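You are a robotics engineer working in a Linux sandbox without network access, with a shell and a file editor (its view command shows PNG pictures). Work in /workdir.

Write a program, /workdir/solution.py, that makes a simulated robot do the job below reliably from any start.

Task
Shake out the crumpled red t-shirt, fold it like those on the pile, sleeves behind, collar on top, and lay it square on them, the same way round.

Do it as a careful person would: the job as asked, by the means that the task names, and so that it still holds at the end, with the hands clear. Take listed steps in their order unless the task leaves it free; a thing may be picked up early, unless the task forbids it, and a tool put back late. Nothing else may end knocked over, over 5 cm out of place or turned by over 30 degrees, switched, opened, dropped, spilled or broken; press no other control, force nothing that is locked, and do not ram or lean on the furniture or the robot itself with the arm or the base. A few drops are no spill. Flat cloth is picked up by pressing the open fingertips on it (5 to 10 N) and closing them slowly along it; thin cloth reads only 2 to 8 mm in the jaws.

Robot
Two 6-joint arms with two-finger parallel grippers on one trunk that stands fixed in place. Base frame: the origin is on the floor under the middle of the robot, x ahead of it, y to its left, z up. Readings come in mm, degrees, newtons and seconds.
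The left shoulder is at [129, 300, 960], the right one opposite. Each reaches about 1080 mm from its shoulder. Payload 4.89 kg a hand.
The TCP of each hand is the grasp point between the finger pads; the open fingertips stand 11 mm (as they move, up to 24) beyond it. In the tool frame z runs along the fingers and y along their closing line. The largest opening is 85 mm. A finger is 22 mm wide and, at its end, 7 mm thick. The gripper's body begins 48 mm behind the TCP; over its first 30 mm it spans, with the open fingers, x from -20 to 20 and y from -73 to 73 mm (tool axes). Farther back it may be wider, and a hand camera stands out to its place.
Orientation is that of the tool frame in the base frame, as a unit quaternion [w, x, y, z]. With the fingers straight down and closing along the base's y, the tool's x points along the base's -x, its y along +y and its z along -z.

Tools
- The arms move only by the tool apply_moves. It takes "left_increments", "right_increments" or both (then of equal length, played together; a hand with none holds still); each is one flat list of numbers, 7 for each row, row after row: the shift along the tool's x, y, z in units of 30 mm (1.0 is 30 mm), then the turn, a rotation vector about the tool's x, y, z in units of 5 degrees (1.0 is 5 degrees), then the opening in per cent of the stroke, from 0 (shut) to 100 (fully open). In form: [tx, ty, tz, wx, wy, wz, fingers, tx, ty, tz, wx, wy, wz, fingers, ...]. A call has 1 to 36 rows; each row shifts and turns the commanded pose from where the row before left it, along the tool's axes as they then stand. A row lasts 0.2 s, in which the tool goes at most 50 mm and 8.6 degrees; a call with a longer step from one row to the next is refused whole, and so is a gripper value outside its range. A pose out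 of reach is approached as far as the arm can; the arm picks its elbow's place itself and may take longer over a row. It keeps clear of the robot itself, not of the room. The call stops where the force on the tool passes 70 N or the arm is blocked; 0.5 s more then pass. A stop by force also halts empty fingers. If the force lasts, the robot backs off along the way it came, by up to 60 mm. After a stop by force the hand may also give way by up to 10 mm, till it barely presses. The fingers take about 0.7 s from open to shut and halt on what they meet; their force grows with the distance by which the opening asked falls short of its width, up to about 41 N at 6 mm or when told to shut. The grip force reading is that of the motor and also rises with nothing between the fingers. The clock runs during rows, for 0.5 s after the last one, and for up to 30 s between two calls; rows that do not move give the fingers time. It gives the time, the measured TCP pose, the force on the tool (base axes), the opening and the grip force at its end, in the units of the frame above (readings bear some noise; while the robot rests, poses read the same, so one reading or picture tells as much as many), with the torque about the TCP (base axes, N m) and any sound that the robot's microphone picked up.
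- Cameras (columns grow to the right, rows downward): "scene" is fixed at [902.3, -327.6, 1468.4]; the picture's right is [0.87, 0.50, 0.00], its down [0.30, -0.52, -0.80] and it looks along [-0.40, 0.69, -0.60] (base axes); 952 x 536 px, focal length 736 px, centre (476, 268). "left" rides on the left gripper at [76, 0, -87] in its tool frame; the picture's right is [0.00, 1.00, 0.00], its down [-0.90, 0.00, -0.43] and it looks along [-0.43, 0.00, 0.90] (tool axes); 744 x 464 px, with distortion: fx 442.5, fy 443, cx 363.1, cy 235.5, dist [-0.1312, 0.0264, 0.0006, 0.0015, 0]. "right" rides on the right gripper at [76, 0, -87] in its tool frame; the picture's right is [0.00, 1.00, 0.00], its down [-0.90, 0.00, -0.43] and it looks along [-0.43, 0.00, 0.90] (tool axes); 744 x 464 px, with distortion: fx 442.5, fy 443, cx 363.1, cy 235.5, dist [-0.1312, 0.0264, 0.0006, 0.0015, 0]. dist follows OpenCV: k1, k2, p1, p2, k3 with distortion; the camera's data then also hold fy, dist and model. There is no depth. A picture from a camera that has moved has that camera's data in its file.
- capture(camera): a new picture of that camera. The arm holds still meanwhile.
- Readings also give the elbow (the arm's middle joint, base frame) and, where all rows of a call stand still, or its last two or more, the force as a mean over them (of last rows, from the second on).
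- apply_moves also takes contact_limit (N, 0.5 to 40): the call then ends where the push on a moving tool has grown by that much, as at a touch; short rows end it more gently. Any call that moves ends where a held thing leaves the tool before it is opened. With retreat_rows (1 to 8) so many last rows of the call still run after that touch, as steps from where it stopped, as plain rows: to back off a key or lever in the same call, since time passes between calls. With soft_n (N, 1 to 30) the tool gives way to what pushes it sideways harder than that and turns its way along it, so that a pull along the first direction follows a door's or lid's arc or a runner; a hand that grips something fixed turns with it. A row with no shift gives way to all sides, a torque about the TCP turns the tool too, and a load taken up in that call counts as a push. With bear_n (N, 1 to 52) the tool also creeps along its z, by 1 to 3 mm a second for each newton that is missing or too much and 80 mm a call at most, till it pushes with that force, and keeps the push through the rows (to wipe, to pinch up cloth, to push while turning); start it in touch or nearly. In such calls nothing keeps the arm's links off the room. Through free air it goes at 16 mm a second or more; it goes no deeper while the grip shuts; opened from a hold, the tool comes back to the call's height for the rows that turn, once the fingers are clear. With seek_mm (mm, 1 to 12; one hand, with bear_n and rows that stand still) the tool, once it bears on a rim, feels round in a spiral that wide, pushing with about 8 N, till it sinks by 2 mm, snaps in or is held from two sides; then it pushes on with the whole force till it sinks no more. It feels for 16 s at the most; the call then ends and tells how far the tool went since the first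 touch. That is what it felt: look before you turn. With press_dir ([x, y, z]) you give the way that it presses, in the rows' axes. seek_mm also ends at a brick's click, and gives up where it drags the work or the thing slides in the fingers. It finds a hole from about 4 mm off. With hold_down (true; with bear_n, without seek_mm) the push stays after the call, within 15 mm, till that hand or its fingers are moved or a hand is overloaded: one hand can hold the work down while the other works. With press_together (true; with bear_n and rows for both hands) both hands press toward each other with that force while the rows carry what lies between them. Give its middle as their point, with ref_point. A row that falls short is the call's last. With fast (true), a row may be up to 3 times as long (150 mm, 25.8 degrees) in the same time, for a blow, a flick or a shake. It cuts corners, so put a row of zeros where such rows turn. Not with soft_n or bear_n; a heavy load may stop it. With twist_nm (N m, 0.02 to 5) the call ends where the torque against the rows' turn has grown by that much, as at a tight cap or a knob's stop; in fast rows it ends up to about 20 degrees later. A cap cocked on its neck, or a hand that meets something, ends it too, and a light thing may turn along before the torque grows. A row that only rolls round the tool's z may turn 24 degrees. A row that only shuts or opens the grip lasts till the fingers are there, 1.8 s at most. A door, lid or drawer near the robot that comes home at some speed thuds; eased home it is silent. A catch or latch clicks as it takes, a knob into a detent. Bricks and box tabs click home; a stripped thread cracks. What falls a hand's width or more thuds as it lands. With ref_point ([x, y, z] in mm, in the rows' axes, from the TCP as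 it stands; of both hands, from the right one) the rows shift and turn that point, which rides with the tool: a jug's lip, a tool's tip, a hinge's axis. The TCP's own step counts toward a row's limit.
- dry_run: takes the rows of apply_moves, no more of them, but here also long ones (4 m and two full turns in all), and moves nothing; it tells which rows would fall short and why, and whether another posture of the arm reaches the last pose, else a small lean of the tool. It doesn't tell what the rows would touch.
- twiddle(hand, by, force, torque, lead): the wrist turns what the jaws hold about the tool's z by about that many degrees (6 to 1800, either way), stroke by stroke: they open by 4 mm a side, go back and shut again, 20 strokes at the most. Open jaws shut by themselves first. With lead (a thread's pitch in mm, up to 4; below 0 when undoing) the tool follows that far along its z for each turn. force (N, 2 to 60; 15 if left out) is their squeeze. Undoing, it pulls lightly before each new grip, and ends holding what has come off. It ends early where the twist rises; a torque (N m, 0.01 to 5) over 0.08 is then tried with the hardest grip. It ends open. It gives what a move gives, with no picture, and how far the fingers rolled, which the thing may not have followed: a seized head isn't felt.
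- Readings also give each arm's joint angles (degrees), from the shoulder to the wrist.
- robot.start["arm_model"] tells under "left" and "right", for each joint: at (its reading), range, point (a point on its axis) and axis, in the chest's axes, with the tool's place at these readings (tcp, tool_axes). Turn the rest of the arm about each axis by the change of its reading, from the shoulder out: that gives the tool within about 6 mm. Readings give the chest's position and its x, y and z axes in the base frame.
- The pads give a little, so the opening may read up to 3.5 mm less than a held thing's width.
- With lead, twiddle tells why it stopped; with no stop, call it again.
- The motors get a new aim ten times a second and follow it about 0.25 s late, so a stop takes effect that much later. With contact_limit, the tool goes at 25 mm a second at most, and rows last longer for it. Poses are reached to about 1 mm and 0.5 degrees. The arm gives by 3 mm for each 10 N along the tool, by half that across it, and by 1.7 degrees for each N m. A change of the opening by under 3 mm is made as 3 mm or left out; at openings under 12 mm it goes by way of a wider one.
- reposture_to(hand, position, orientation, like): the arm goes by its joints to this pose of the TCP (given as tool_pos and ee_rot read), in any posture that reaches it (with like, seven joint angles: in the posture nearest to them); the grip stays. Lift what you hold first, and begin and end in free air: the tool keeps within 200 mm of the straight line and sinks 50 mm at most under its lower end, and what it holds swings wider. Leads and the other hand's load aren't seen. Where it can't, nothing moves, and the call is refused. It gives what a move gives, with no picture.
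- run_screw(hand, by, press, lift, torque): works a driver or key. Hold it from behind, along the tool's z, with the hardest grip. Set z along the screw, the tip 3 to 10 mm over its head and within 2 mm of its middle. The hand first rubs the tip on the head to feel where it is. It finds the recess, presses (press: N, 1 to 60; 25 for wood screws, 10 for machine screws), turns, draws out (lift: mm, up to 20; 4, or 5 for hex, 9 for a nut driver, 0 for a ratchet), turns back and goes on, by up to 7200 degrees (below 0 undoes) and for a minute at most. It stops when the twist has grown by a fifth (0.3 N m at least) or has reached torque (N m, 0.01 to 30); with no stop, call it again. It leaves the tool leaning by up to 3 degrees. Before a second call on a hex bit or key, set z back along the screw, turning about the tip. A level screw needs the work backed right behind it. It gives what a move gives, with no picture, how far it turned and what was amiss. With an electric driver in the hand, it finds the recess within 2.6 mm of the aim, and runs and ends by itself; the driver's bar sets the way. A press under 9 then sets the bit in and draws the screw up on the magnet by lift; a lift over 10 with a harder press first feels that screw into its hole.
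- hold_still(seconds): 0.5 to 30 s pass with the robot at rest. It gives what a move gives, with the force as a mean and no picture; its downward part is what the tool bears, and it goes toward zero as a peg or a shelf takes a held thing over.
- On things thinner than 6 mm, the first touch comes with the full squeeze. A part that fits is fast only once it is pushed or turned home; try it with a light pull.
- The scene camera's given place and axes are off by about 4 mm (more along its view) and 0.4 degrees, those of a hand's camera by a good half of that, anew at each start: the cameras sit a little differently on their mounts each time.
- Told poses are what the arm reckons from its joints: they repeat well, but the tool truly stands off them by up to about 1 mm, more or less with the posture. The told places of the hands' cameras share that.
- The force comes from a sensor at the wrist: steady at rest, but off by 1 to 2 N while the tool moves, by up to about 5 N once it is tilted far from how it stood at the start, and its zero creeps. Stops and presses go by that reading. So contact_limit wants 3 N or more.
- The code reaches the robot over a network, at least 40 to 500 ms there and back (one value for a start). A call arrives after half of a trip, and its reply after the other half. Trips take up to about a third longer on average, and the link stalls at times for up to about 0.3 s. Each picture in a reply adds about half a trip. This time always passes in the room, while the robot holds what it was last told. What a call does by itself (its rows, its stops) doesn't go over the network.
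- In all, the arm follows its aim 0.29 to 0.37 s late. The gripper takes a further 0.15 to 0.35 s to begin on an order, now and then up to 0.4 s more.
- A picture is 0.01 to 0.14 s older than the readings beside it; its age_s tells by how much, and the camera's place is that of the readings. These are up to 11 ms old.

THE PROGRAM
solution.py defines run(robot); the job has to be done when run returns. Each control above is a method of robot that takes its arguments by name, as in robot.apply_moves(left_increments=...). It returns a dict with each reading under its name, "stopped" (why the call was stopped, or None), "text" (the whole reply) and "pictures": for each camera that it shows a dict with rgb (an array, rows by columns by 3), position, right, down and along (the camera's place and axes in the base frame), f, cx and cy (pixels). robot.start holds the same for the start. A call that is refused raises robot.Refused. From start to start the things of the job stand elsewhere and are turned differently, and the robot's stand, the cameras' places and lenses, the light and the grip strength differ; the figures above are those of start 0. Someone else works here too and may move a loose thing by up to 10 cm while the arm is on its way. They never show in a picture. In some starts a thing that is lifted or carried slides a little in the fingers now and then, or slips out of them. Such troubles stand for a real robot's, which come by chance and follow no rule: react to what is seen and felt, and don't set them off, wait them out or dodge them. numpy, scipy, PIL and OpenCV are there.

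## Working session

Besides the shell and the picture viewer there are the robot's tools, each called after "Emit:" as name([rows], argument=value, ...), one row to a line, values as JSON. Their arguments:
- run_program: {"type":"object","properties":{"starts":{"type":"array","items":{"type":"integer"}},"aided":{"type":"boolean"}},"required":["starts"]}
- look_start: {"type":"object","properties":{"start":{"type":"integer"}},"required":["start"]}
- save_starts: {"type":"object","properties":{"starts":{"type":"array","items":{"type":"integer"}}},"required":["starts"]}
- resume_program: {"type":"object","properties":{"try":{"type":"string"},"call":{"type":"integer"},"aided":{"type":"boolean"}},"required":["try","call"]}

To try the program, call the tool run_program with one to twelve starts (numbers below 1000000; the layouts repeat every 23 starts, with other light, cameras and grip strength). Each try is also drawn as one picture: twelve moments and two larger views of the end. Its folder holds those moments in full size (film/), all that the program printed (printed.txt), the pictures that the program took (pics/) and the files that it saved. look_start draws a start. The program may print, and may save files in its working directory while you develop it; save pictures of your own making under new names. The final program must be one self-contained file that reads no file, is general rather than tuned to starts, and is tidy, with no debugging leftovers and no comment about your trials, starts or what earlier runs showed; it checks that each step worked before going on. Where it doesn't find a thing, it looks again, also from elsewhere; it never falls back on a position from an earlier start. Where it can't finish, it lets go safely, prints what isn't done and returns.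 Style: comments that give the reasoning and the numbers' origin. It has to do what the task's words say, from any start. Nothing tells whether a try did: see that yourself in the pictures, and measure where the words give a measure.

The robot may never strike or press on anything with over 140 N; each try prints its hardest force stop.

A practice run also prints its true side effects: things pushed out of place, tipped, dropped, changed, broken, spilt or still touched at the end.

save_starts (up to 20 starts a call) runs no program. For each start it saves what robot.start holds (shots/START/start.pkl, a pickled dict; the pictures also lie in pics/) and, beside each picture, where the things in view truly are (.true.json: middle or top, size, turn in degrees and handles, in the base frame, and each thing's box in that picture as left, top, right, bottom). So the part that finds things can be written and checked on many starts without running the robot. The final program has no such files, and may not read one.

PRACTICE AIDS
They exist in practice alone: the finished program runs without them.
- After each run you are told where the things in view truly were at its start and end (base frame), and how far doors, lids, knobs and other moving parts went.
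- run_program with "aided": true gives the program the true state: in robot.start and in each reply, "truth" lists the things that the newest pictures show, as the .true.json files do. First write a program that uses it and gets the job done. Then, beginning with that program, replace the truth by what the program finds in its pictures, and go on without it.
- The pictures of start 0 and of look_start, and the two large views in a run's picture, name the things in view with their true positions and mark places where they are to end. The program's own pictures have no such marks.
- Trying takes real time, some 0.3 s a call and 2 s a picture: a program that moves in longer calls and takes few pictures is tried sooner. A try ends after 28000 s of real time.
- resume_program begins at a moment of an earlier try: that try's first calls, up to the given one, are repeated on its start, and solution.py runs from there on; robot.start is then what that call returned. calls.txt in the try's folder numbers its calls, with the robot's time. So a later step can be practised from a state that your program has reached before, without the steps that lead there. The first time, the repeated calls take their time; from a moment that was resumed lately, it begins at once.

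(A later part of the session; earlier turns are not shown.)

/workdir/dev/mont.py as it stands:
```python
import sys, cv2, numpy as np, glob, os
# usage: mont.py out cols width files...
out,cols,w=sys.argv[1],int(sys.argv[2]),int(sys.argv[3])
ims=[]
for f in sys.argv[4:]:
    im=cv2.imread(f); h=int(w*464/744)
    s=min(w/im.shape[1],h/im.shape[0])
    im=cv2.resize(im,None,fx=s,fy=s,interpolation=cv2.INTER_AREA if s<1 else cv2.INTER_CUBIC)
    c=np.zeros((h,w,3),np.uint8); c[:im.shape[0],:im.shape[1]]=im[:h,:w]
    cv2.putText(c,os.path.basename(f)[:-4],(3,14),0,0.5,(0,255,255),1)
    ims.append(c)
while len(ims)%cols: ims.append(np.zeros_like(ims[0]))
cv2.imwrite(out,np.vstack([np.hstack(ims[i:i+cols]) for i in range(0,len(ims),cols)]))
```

View /workdir/out/a.png

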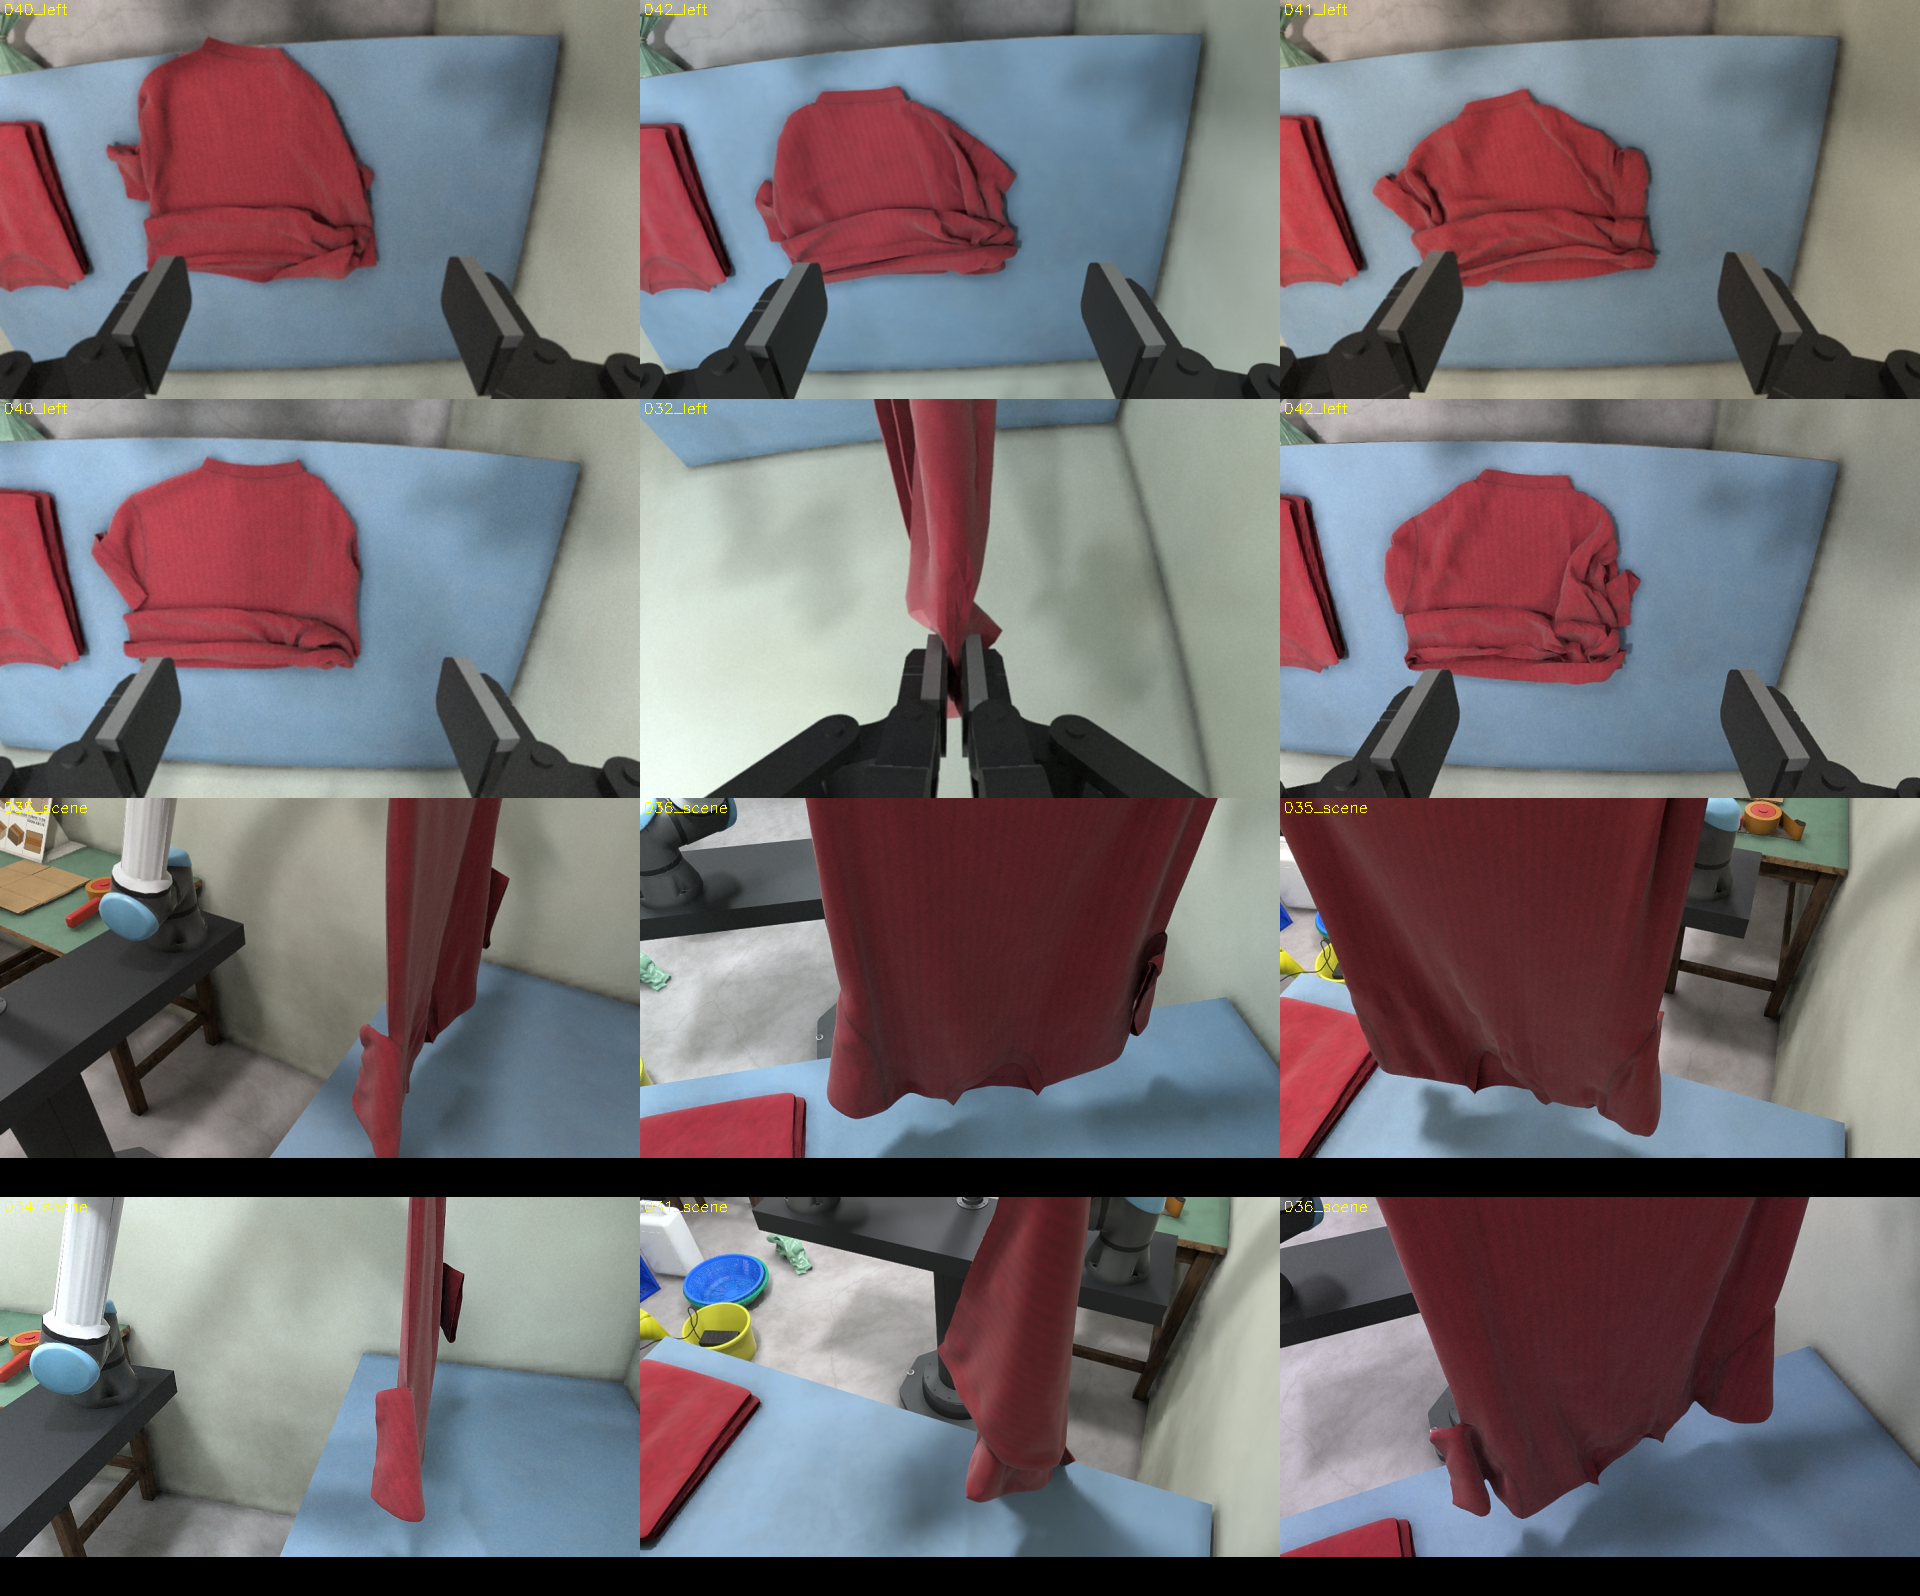

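```bash
cd /workdir; for s in 1 3; do echo == $s; head -1 runs/009_start$s/log.txt; grep -n "pinch\|packet" runs/009_start$s/log.txt | tail -8 | cut -c1-220; done; cat runs/009_start1/printed.txt | tail; cat runs/009_start1/calls.txt | tail -5 | cut -c1-300; cat shots/0/pics/000_right.true.json 2>/dev/null | head -80; ls shots/0 shots/0/pics; cat dev/fake.py
```

```text
== 1
{'depth': 680, 'shake': array([-70.,  -0.,  -0.]), 'step': 45, 'half': 195, 'mode': 'along', 'inset': 20, 'op': 36, 'over': 5, 'jin': 35, 'jop': 56, 'press': 3.5}
42:   pinch left [780,440,768] z [0,0,-100] x [-100,-3,-0]
43:   pinch right [818,50,768] z [0,0,-100] x [-100,-3,-0]
44:[35 t=81.5 r=741 n=5] pinch L [782,424,766] 2.4 [-0,0,3] R [823,69,771] 5.2 [0,-1,8] 
58:packet 736.0 770.0 1028.0
59:[49 t=107.7 r=1035 n=15] pinch L [996,117,788] 56.4 [0,0,-1] R [795,117,786] 56.0 [0,0,-1] 
60:   pinch right [805,118,768] z [64,7,-77] x [-76,-8,-64]
61:   pinch left [1004,118,768] z [33,7,-94] x [92,20,34]
62:[50 t=111.9 r=1102 n=5] pinch L [996,117,770] 4.8 [-1,1,3] R [795,117,769] 2.0 [0,-0,-1] 
== 3
{'depth': 620, 'shake': array([ -0.,  -0., -80.]), 'step': 32, 'half': 190, 'mode': 'edge', 'inset': 26, 'op': 38, 'over': 15, 'jin': 42, 'jop': 46, 'press': 3.5}
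42:   pinch left [770,417,768] z [0,-0,-100] x [0,100,-0]
43:   pinch right [822,37,768] z [0,0,-100] x [2,-100,-0]
44:[35 t=90.4 r=841 n=5] pinch L [772,423,768] 4.0 [1,1,4] R [823,38,769] 6.0 [1,-1,4] 
58:packet 686.0 706.0 992.0
59:[49 t=117.0 r=1128 n=13] pinch L [967,166,790] 46.4 [1,-0,0] R [740,161,791] 46.4 [0,-2,0] 
60:   pinch right [748,160,768] z [34,-3,-94] x [-94,8,-34]
61:   pinch left [968,160,768] z [17,4,-98] x [96,24,17]
62:[50 t=124.4 r=1195 n=5] pinch L [968,166,770] 4.8 [-1,1,6] R [740,161,770] 3.2 [0,-1,0] 
57 126.4 s apply_moves
58 129.7 s apply_moves
59 129.9 s capture
60 130.1 s capture
61 130.2 s capture
{"time_s": 0.0, "things": [{"name": "red t-shirt", "centre": [758.0, 295.0, 774.0], "corners": [[803.0, 130.0, 756.0], [885.0, 373.0, 750.0], [756.0, 443.0, 758.0], [660.0, 265.0, 750.0]], "top_z": 843.0, "own_corners": [[867.0, 195.0, 742.0], [879.0, 365.0, 742.0], [770.0, 276.0, 777.0], [700.0, 189.0, 789.0]], "lies_open": 0.15, "neck": [769.0, 349.0, 802.0], "box": [570, 230, 757, 405]}, {"name": "folded red t-shirt", "centre": [851.0, -233.0, 769.0], "size": [286.0, 372.0, 20.0], "yaw": -89.0, "tilt": 0, "foot_top_z": [760.0, 779.0], "box": [72, 251, 355, 485]}, {"name": "folded red t-shirt", "centre": [857.0, -228.0, 749.0], "size": [286.0, 372.0, 20.0], "yaw": -91.0, "tilt": 0, "foot_top_z": [736.0, 762.0], "box": [91, 236, 355, 456]}]}shots/0:
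pics
start.pkl

shots/0/pics:
000_left.json
000_left.png
000_left.true.json
000_right.json
000_right.png
000_right.true.json
000_scene.json
000_scene.png
000_scene.true.json
"""Offline stand-in: kinematic arms, one-layer projective-dynamics cloth without self-collision, crude renderer."""
import numpy as np, cv2, json, pickle, sys, os, time
import scipy.sparse as sp
from scipy.spatial import Delaunay
from scipy.spatial.transform import Rotation
ROOT=os.path.dirname(os.path.dirname(os.path.abspath(__file__)))
sys.path.insert(0,ROOT+'/dev'); import geo
M={}; exec(open(ROOT+'/sol/a_motion.py').read(),M)
HANDS=('left','right')
HALF=np.array(json.load(open(ROOT+'/dev/half.json')),float)   # (across, up) from hem middle round to the back of the neck
def mesh(h=24):
    poly=np.vstack([HALF,(HALF*[-1,1])[-2:0:-1]])
    B=[]
    for a,b in zip(poly,np.roll(poly,-1,0)):
        n=max(1,round(np.linalg.norm(b-a)/h)); B+=[a+(b-a)*k/n for k in range(n)]
    P=poly.astype(np.float32)
    I=[(x+(h/2 if j%2 else 0),y) for j,y in enumerate(np.arange(0,760,h*.866)) for x in np.arange(-20*h,20*h,h)]
    I=[p for p in I if cv2.pointPolygonTest(P,(float(p[0]),float(p[1])),True)>h*.55]
    U=np.array(B+I); T=Delaunay(U).simplices
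    T=np.array([t for t in T if cv2.pointPolygonTest(P,tuple(map(float,U[t].mean(0))),True)>1])
    return U,T
class Cloth:
    h=0.00666
    def __init__(s):
        s.U,s.T=mesh(); n=s.n=len(s.U)
        ed={}
        for t in s.T:
            for k in range(3): ed.setdefault(tuple(sorted((t[k],t[(k+1)%3]))),[]).append(t[(k+2)%3])
        E=np.array(list(ed)); m=len(E)
        s.C=sp.csr_matrix((np.tile([1.,-1.],m),E.ravel(),np.arange(0,2*m+1,2)),(m,n)); s.Ct=s.C.T.tocsr()
        s.L=np.linalg.norm(s.C@s.U,axis=1); s.k=45.
        rows=[]
        K=np.zeros((n,n))
        for (a,b),o in ed.items():
            if len(o)==2:
                ix=[a,b,*o]; w=np.linalg.svd(np.c_[s.U[ix]-s.U[a],np.ones(4)].T)[2][-1]
                K[np.ix_(ix,ix)]+=np.outer(w,w)*0.12
        s.K=K+s.k*(s.Ct@s.C).toarray(); s.Ks=sp.csr_matrix(s.K)
        s.X=np.c_[s.U,np.zeros(n)]; s.V=np.zeros((n,3)); s.pins={}; s.factor(); s.xi=np.zeros((n,3))
    def factor(s):
        s.pw=np.zeros(s.n)
        for ix,_ in s.pins.values(): s.pw[ix]=2000
        s.Ai=np.linalg.inv(np.eye(s.n)+s.K+np.diag(s.pw)).astype(np.float32)
    def step(s,targets,ground):
        h=s.h; X=s.X
        v=(s.V+[0,0,-9810*h])*(1-h*1.5)*h
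        Pn=np.zeros_like(X)
        for k,(ix,_) in s.pins.items(): Pn[ix]=targets[k]-X[ix]
        gap=X[:,2]-ground(X); c=(gap<12)&(gap>-45)&(s.pw==0); gp=np.maximum(gap[c],-2)
        b0=v-s.Ks@X+s.pw[:,None]*Pn; d=v.copy(); d[c,2]=np.maximum(d[c,2],-gp)
        xi=s.xi; xi[~c]=0
        for it in range(10):
            e=s.C@(X+d); l=np.sqrt((e*e).sum(1)+1e-9); e*=(s.k*np.where(l>s.L,s.L,l+.04*(s.L-l))/l)[:,None]
            b=b0+s.Ct@e
            d=(s.Ai@(b+xi).astype(np.float32)).astype(float)
            if c.any():
                q=xi[c]; dc=d[c]
                q[:,2]=np.maximum(0,q[:,2]-1.6*(dc[:,2]+gp))
                q[:,:2]-=2.0*dc[:,:2]; t=np.sqrt((q[:,:2]**2).sum(1))+1e-9
                q[:,:2]*=np.minimum(1,2.5*q[:,2]/t)[:,None]; xi[c]=q
        s.X=X+d; s.V=d/h
class Fake:
    class Refused(Exception): pass
    def __init__(s,i,out,aided=True,slip=0,seed=0,mirror=False,shove=False):
        s.out=out; os.makedirs(out,exist_ok=True); s.rng=np.random.default_rng(seed*1000+i); s.slip=slip; s.aided=aided; s.shove=shove
        for f in os.listdir(out): os.remove(out+'/'+f)
        s.start=pickle.load(open(f'{ROOT}/shots/{i}/start.pkl','rb'))
        th={}
        for c in ('left','right','scene'):
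            for t in json.load(open(f'{ROOT}/shots/{i}/pics/000_{c}.true.json'))['things']: th[t['name'],t['centre'][2]>760]=t
        s.pile=np.array(th.get(('folded red t-shirt',True),{'centre':[851,-333 if i in(14,15,17,20) else -233,769]})['centre'],float); sh=[t for k,t in th.items() if k[0]=='red t-shirt'][0]
        s.ty=(s.pile[1]-167,s.pile[1]+1033); s.r={k:v for k,v in s.start.items() if k not in('pictures','arm_model')}; s.t=0; s.n=0
        s.pose={}; s.op={}
        for h in HANDS:
            w,x,y,z=s.r[h+'_ee_rot']; s.pose[h]=(np.array(s.r[h+'_tool_pos'],float),Rotation.from_quat([x,y,z,w]).as_matrix()); s.op[h]=85.
        s.cam={k:dict(v) for k,v in s.start['pictures'].items()}; s.rel={}; s.rays={}
        for k,p in s.cam.items():
            for a in('position','right','down','along'): p[a]=np.array(p[a],float)
            A=np.array([p['right'],p['down'],p['along']]).T
            H,W=p['rgb'].shape[:2]; uv=np.stack(np.meshgrid(np.arange(W),np.arange(H)),-1).astype(float)
            if 'dist' in p: p['dist']=np.array(p['dist'],float)
            s.rays[k]=(geo.rays(p,uv)@A).astype(np.float32)
            if k in HANDS: q,R=s.pose[k]; s.rel[k]=(R.T@(p['position']-q),R.T@A)
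        c=s.c=Cloth(); s.w={h:0 for h in HANDS}
        # heap: the flat shirt wound round its middle, with the hem corner left flat
        A=np.array(sh['own_corners'][0][:2]); cen=np.array(sh['centre'][:2]); bis=np.arctan2(*(cen-A)[::-1])+np.radians(51)
        sg=-1 if mirror else 1
        u=(c.U-[sg*HALF[1,0],0])*[-sg,1]; a=(u[:,0]+u[:,1])/2**.5; b=(u[:,0]-u[:,1])/2**.5*sg
        tri=lambda x,lo,hi:hi-np.abs((x-lo)%(2*(hi-lo))-(hi-lo))
        r=np.hypot(a,b); q=np.c_[np.where(a<190,a,tri(a,60,190)),tri(b,-190,70)]
        q[:,1]=np.where(a>70,q[:,1],b); dd=q-[125,-60]; rr=np.linalg.norm(dd,axis=1); q=np.where(((rr>105)&(r>75))[:,None],[125,-60]+dd*(105/np.maximum(rr,1))[:,None],q)
        Rz=np.array([[np.cos(bis),-np.sin(bis)],[np.sin(bis),np.cos(bis)]])
        c.X=np.c_[A+(q-[10,0])@Rz.T,742+np.clip(r-80,0,None)*.08]; s.sleep=True; s.warn=set()
        s.corner=[np.linalg.norm(c.U-p,axis=1).argmin() for p in ([sg*HALF[1,0],0],[-sg*HALF[1,0],0],[-sg*400,600],[sg*400,600],HALF[-1])]
        if aided: s.start['truth']=s.truth()
    def truth(s):
        P=s.c.X[s.corner].round().tolist()
        return [dict(name='red t-shirt',centre=s.c.X.mean(0).round().tolist(),own_corners=P[:4],neck=P[4],lies_open=0),dict(name='folded red t-shirt',centre=s.pile.tolist(),yaw=-90,size=[286,372,20])]
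    def ground(s,X):
        g=np.where((X[:,0]>590)&(X[:,1]>s.ty[0]),742.,0)
        return np.where((abs(X[:,0]-s.pile[0]+8)<178)&(abs(X[:,1]-s.pile[1])<143),781.,g)
    def sim(s,new,dt):
        c=s.c; n=max(1,round(dt/c.h)); old=dict(s.pose); s.t+=dt
        for k in range(n):
            if s.sleep and not c.pins: break
            f=(k+1)/n; tg={}
            for h,(ix,loc) in c.pins.items():
                (p,R),(p2,R2)=old[h],new.get(h,old[h]); tg[h]=(p+loc@R.T)*(1-f)+(p2+loc@R2.T)*f
            c.step(tg,s.ground)
        s.sleep=not c.pins and (s.sleep or np.percentile(abs(c.V),98)<15)
        s.pose.update(new)
    def jaws(s,h,op):
        c=s.c; p,R=s.pose[h]; was=s.op[h]; s.op[h]=op
        if op<s.__dict__.setdefault('top',{}).get(h,85)-1e-6 and op>0.5: return
        if op>0.5:
            s.top[h]=op
            if h in c.pins and op>8: del c.pins[h]; c.factor(); s.sleep=False
        elif was>0.5:
            o=s.top.get(h,85); s.top[h]=0; l=(c.X-p)@R
            onsurf=p[2]+24*R[2,2]<s.ground((p+24*R[:,2])[None])[0]+12
            m=(abs(l[:,0])<(18 if onsurf else 16))&(abs(l[:,1])<max(o/2,16))&(l[:,2]>-45)&(l[:,2]<(45 if onsurf else 30))
            ix=np.flatnonzero(m)
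            if len(ix):
                loc=l[ix].copy(); loc[:,2]=np.minimum(loc[:,2],24)-(np.maximum(o/2-abs(loc[:,1]),0) if onsurf else 0); loc[:,1]=0
                c.pins[h]=(ix,loc); c.factor()
                from scipy.cluster.hierarchy import fclusterdata
                s.w[h]=(4 if onsurf else 2.5)*(fclusterdata(c.U[ix],60,'distance').max() if len(ix)>1 else 1)
    def check(s,h):
        p,R=s.pose[h]; j,sl,b=M['arm_state'](h,p+24*R[:,2],R[None]); j=np.degrees(j[0]); b=b[0]; r=M['BALL_RADII']
        o=HANDS[h=='left']; p2,R2=s.pose[o]; b2=M['arm_state'](o,p2+24*R2[:,2],R2[None])[2][0]
        gap=(np.linalg.norm(b[:,None]-b2,axis=-1)-r[:,None]-r).min()
        for k,v in dict(reach=sl[0]<-1,roll=abs(j[5])>175,sing=abs(j[4])>72,wall=(b[:,1]+r).max()>s.ty[1],arms=gap<10,low=(b[:-2,2]-r[:-2]-s.ground(b[:-2])).min()<-2,tip=p[2]+24*R[2,2]<s.ground((p+24*R[:,2])[None])[0]-4).items():
            if v and (s.n,h,k) not in s.warn: s.warn.add((s.n,h,k)); sys.stderr.write(f'  WARN call {s.n} {h} {k} {(p+24*R[:,2]).round()} j={j.round()} slack={sl[0]:.0f} gap={gap:.0f}\n')
    def read(s,stopped=None):
        for h in HANDS:
            p,R=s.pose[h]; x,y,z,w=Rotation.from_matrix(R).as_quat()
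            s.r.update({h+'_ee_rot':[w,x,y,z],h+'_tool_pos':p.round(1).tolist(),h+'_width':s.w[h] if h in s.c.pins else round(s.op[h],1),h+'_contact_force':[0,0,0]})
        s.r.update(t=round(s.t,1),stopped=stopped,text=''); return dict(s.r)
    def apply_moves(s,fast=False,contact_limit=None,bear_n=None,press_dir=None,**k):
        s.n+=1; rows={h:np.reshape(k[h+'_increments'],(-1,7)) for h in HANDS if h+'_increments' in k}
        n=len(next(iter(rows.values()))); assert all(len(r)==n for r in rows.values()) and 1<=n<=36
        for r in rows.values():
            if (np.linalg.norm(r[:,:3],axis=1)*30>(150 if fast else 50)).any() or (np.linalg.norm(r[:,3:6],axis=1)*5>(25.8 if fast else 8.6)).any() or (r[:,6]<0).any() or (r[:,6]>100).any(): raise s.Refused('row too long')
        stop=None
        for j in range(n):
            new={}
            for h,r in rows.items():
                p,R=s.pose[h]; new[h]=(p+R@r[j,:3]*30,R@Rotation.from_rotvec(r[j,3:6]*5,degrees=True).as_matrix())
            s.sim(new,0.2)
            for h,r in rows.items(): s.jaws(h,r[j,6]*.85); s.check(h)
            for h in list(s.c.pins):
                if s.slip and s.pose[h][0][2]>850 and s.rng.random()<s.slip: del s.c.pins[h]; s.c.factor(); s.sleep=False; stop='slipped'; sys.stderr.write(f'  SLIP {h} call {s.n}\n')
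            if contact_limit:
                for h in rows:
                    p,R=s.pose[h]; tp=p+24*R[:,2]
                    if tp[2]-11*abs(R[2,0])<s.ground(tp[None])[0]+2.5: stop='touch'
                if len(s.c.pins)==2:
                    (a,la),(b,lb)=s.c.pins['left'],s.c.pins['right']
                    if (np.linalg.norm(s.c.X[a][:,None]-s.c.X[b],axis=-1)-np.linalg.norm(s.c.U[a][:,None]-s.c.U[b],axis=-1)).max()>4: stop='touch'
            if stop: break
        s.sim({},0.8); s.snap()
        return s.read(stop)
    def hold_still(s,seconds): s.n+=1; s.sim({},seconds+.3); return s.read()
    def snap(s):
        al=np.array([-.55,.25,-.5]); al/=np.linalg.norm(al); ri=np.cross(al,[0,0,1.]); ri/=np.linalg.norm(ri)
        p=dict(position=np.array([780,100,1050])-al*1900,along=al,right=ri,down=np.cross(al,ri),f=560,cx=230,cy=190)
        im=np.full((380,460,3),200,np.uint8)
        cv2.fillConvexPoly(im,geo.project(p,[[590,s.ty[0],740],[1290,s.ty[0],740],[1290,s.ty[1],740],[590,s.ty[1],740]]).astype(np.int32),(110,150,190))
        s.draw(im,p,True); cv2.putText(im,f'{s.n} t={s.t:.0f}',(3,14),0,.5,(0,0,0),1); geo.save(f'{s.out}/v{s.n:03d}.png',im)
    def draw(s,im,p,arms,skip=None):
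        def poly(P,col):
            uv=geo.project(p,P)
            if (uv>-5000).all() and (abs(uv)<5000).all(): cv2.fillPoly(im,[(uv*16).astype(np.int32)],col,cv2.LINE_AA,4)
        top=[(-178,143)]+[(y-HALF[:,1].max()+174,x) for x,y in HALF if x<=143 and y>300]
        top=top[:1]+[(np.interp(143,HALF[::-1][:5,0],HALF[::-1][:5,1])-HALF[:,1].max()+174,143)]+top[1:]; top+=[(a,-b) for a,b in top[::-1]]
        for z in (742,760,779): poly([[s.pile[0]-5+a,s.pile[1]+b,z] for a,b in top],(190,55,65) if z==779 else (150,40,50))
        X=s.c.X; T=s.c.T; nr=np.cross(X[T[:,1]]-X[T[:,0]],X[T[:,2]]-X[T[:,0]]); nr/=np.linalg.norm(nr,axis=1)[:,None]+1e-9
        cen=X[T].mean(1); items=[]; uv=geo.project(p,X); uc=s.c.U[T].mean(1)
        dist=np.linalg.norm(cen-p['position'],axis=1)-np.where(cen[:,2]<800,uc[:,1]*.03,0); sh=.7+.3*abs(nr[:,2])
        front=((p['position']-cen)*nr).sum(1)>0; neck=np.hypot(uc[:,0],uc[:,1]-HALF[:,1].max())<85
        for k in range(len(T)):
            if (abs(uv[T[k]])<4000).all(): items.append((dist[k],0,(uv[T[k]]*16).astype(np.int32),tuple(float(v)*sh[k]*(.7 if front[k] and neck[k] else 1) for v in (195,55,68))))
        for h in HANDS:
            q,R=s.pose[h]; b=M['arm_state'](h,q+24*R[:,2],R[None])[2][0]; r=M['BALL_RADII']
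            L=list(zip(b[:-2],r[:-2]*.9)) if h!=skip else []
            o=s.op[h]/2+5
            L+=[(q+R@[0,sg*(o+max(0,-z-15)*.5),z],9) for sg in(-1,1) for z in np.arange(-45,16 if o<40 else 6,5)]
            for c,rad in L:
                d=(c-p['position'])@p['along']; u=geo.project(p,c)
                if d>20 and (abs(u)<4000).all(): items.append((np.linalg.norm(c-p['position']),1,(tuple(int(v) for v in u),int(rad*p['f']/d)),(60,60,60) if h=='left' else (90,90,90)))
        for d,kind,g,col in sorted(items,key=lambda i:-i[0]):
            if kind: cv2.circle(im,g[0],g[1],col,-1)
            else: cv2.fillConvexPoly(im,g,col,cv2.LINE_8,4)
    def capture(s,camera):
        s.n+=1; s.sim({},.45); p=dict(s.cam[camera])
        if camera in HANDS:
            q,R=s.pose[camera]; o,A=s.rel[camera]; p['position']=q+R@o; p['right'],p['down'],p['along']=(R@A).T
        d=s.rays[camera]@np.array([p['right'],p['down'],p['along']],np.float32); t=(740-p['position'][2])/np.minimum(d[...,2],-1e-6)
        x=p['position'][0]+t*d[...,0]; y=p['position'][1]+t*d[...,1]
        im=np.full(d.shape[:2]+(3,),(170,172,160),np.uint8); im[(x>590)&(x<1290)&(y>s.ty[0])&(y<s.ty[1])]=(110,150,185)
        s.draw(im,p,True,camera); p['rgb']=im; geo.save(f'{s.out}/{s.n:03d}_{camera}.png',im)
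        json.dump({k:(v.tolist() if hasattr(v,'tolist') else v) for k,v in p.items() if k!='rgb'},open(f'{s.out}/{s.n:03d}_{camera}.json','w'))
        r=dict(stopped=None,text='',pictures={camera:p})
        if s.aided: r['truth']=s.truth()
        return r
if __name__=='__main__':
    opts=dict(a.split('=') for a in sys.argv[1:] if '=' in a); opts={k:eval(v) for k,v in opts.items()}
    src=open(ROOT+'/solution.py').read()
    for i in [a for a in sys.argv[1:] if '=' not in a]:
        t=time.time(); out=f'{ROOT}/out/f{i}'; f=Fake(int(i),out,**opts); os.chdir(out); G={}; exec(compile(src,'solution.py','exec'),G); G['run'](f)
        X=f.c.X; print(f'start {i}: t={f.t:.0f} real={time.time()-t:.0f} x {np.percentile(X[:,0]-f.pile[0],[0,100]).round()} y {np.percentile(X[:,1]-f.pile[1],[0,100]).round()} neck {(X[f.corner[4]]-f.pile).round()}',flush=True)
```

```bash
cd /workdir; python3 dev/mont.py out/a.png 3 640 $(for s in 0 1 3 7 8 20; do ls runs/009_start$s/pics/*_right.png | sed -n 4p; done) $(for s in 0 1 3 7 8 20; do ls runs/009_start$s/pics/*_right.png | sed -n 5p; done)
```

```text
(no output)
```

View /workdir/out/a.png

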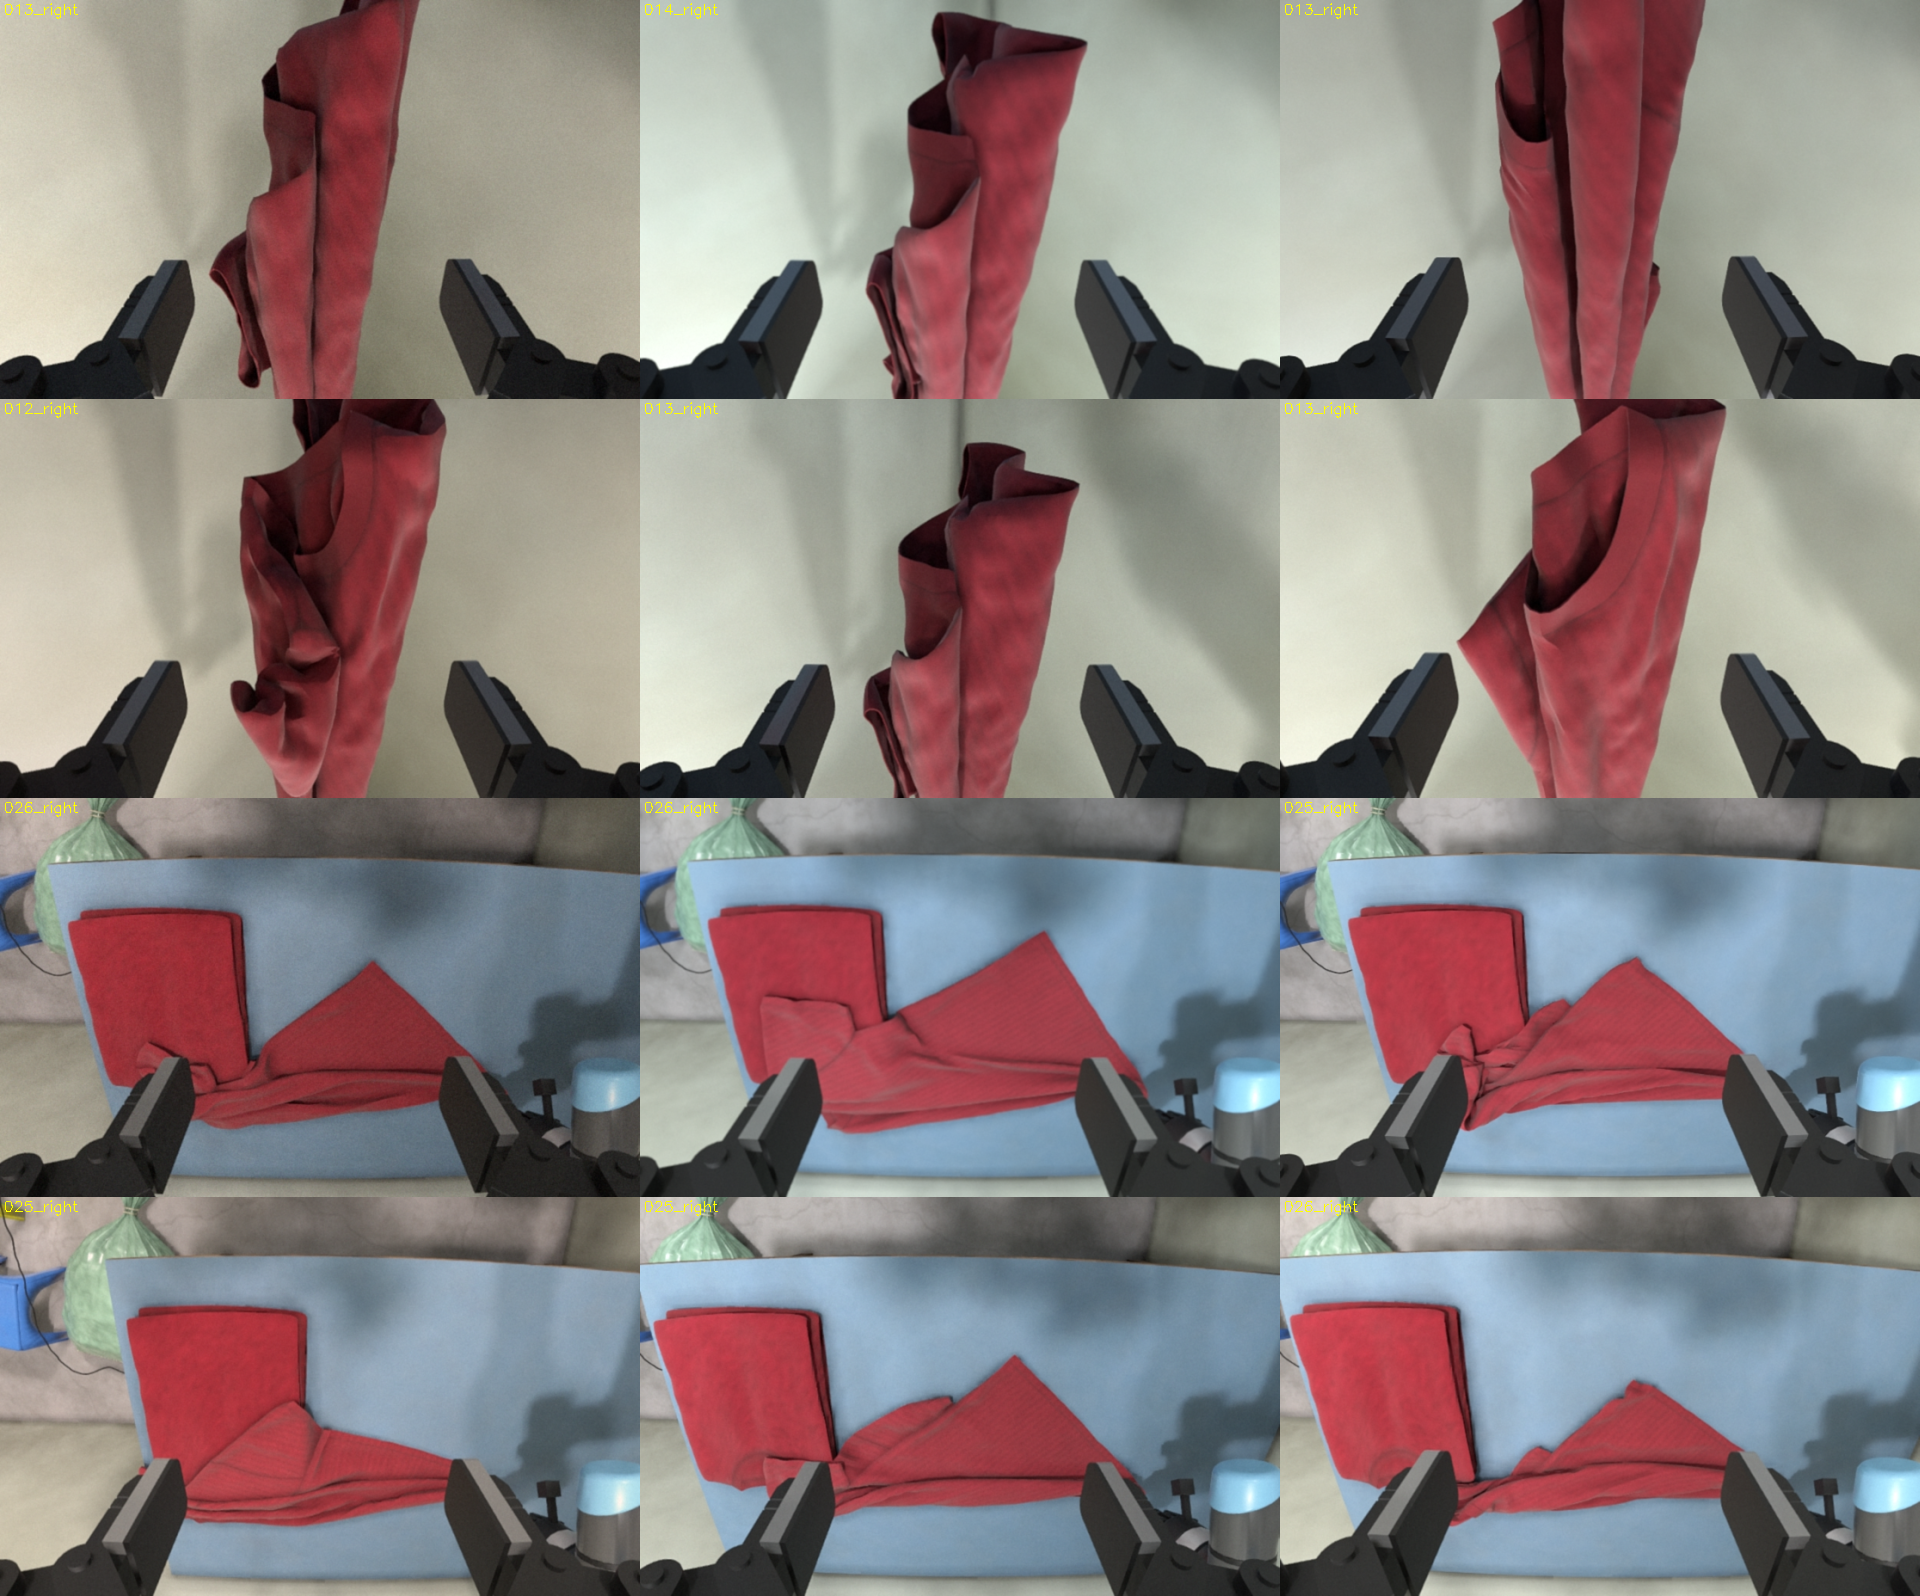

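```bash
cd /workdir; cat dev/geo.py dev/half.json; for s in 0 1 3 7 20; do grep -A3 "view L" runs/009_start$s/log.txt | grep "pic left" | sed -n 3p | cut -c1-130; done
python3 dev/o.py out/a.png 0.8 3 runs/009_start0/pics/044_left.png:560:800:80:520 runs/009_start1/pics/045_left.png:620:860:30:470 runs/009_start3/pics/044_left.png:620:860:10:450 runs/009_start7/pics/043_left.png:560:800:100:540 runs/009_start20/pics/045_left.png:580:820:-30:410 runs/009_start0/pics/003_right.png:840:1080:-450:-10:779
```

```text
import numpy as np, cv2, json, pickle
def load(path):
    p=json.load(open(path.replace('.png','.json')))
    for k in ('position','right','down','along','dist'):
        if k in p: p[k]=np.array(p[k],float)
    p['rgb']=cv2.imread(path)[:,:,::-1].copy()
    return p
def project(p,P):
    P=np.asarray(P,float)
    d=P-p['position']
    z=d@p['along']; zz=np.where(z>1e-3,z,1e-3)
    x=d@p['right']/zz; y=d@p['down']/zz
    ok=(z>1)
    if 'dist' in p:
        k1,k2,p1,p2,k3=p['dist']; r2=x*x+y*y
        ok&=r2<1.6
        s=1+k1*r2+k2*r2*r2+k3*r2**3
        x,y=x*s+2*p1*x*y+p2*(r2+2*x*x), y*s+p1*(r2+2*y*y)+2*p2*x*y
    u=p['cx']+p['f']*x; v=p['cy']+p.get('fy',p['f'])*y
    return np.stack([np.where(ok,u,-1e4),np.where(ok,v,-1e4)],-1)
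def rays(p,uv):
    uv=np.asarray(uv,float); sh=uv.shape[:-1]
    K=np.array([[p['f'],0,p['cx']],[0,p.get('fy',p['f']),p['cy']],[0,0,1.]])
    n=cv2.undistortPointsIter(uv.reshape(-1,1,2),K,p.get('dist',np.zeros(5)),None,None,(3,30,1e-6)).reshape(*sh,2)
    d=n[...,:1]*p['right']+n[...,1:]*p['down']+p['along']
    return d/np.linalg.norm(d,axis=-1,keepdims=True)
def onplane(p,uv,z):
    d=rays(p,uv); t=(z-p['position'][2])/d[...,2]
    return p['position']+d*t[...,None]
def ortho(p,z,x0=1400,x1=450,y0=950,y1=-550,res=1.5):
    xs=np.arange(x0,x1,-res); ys=np.arange(y0,y1,-res)
    X,Y=np.meshgrid(xs,ys,indexing='ij')
    uv=project(p,np.stack([X,Y,np.full_like(X,z)],-1)).astype(np.float32)
    return cv2.remap(p['rgb'],uv[...,0],uv[...,1],cv2.INTER_LINEAR)
def grid(im,x0=1400,y0=950,res=1.5,step=100):
    im=np.ascontiguousarray(im)
    for x in range(0,2000,step):
        r=int((x0-x)/res)
        if 0<=r<im.shape[0]:
            im[r,::4]=(255,255,0); cv2.putText(im,str(x),(0,r-2),0,0.4,(255,255,0),1)
    for y in range(-1000,1500,step):
        c=int((y0-y)/res)
        if 0<=c<im.shape[1]:
            im[::4,c]=(255,255,0); cv2.putText(im,str(y),(c+1,10),0,0.4,(255,255,0),1)
    return im
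def save(n,im): cv2.imwrite(n,np.ascontiguousarray(im[:,:,::-1]))
[[0,0],[228,0],[228,460],[285,440],[356,555],[228,655],[75,692],[45,680],[0,677]]
  33 pic left [[931,444,785],[966,66,780],[751,55,741],[817,451,741]] [591,303,742] 0.47 813.0 [[726,34,755],[984,51,763],[999,491
  33 pic left [[947,479,762],[951,76,772],[823,46,741],[826,430,744]] [652,245,742] 0.4 806.0 [[689,108,750],[1016,58,749],[1010,4
  33 pic left [[974,496,757],[949,72,780],[802,-2,755],[767,454,750]] [670,227,744] 0.41 796.0 [[822,-19,751],[1007,39,758],[1005,
  33 pic left [[984,519,764],[948,108,761],[766,88,741],[811,459,741]] [629,354,742] 0.44 800.0 [[744,81,756],[1001,118,750],[978,
  33 pic left [[935,353,769],[966,-23,775],[816,-25,743],[831,368,741]] [639,189,742] 0.4 808.0 [[996,-42,745],[980,360,754],[684,
```

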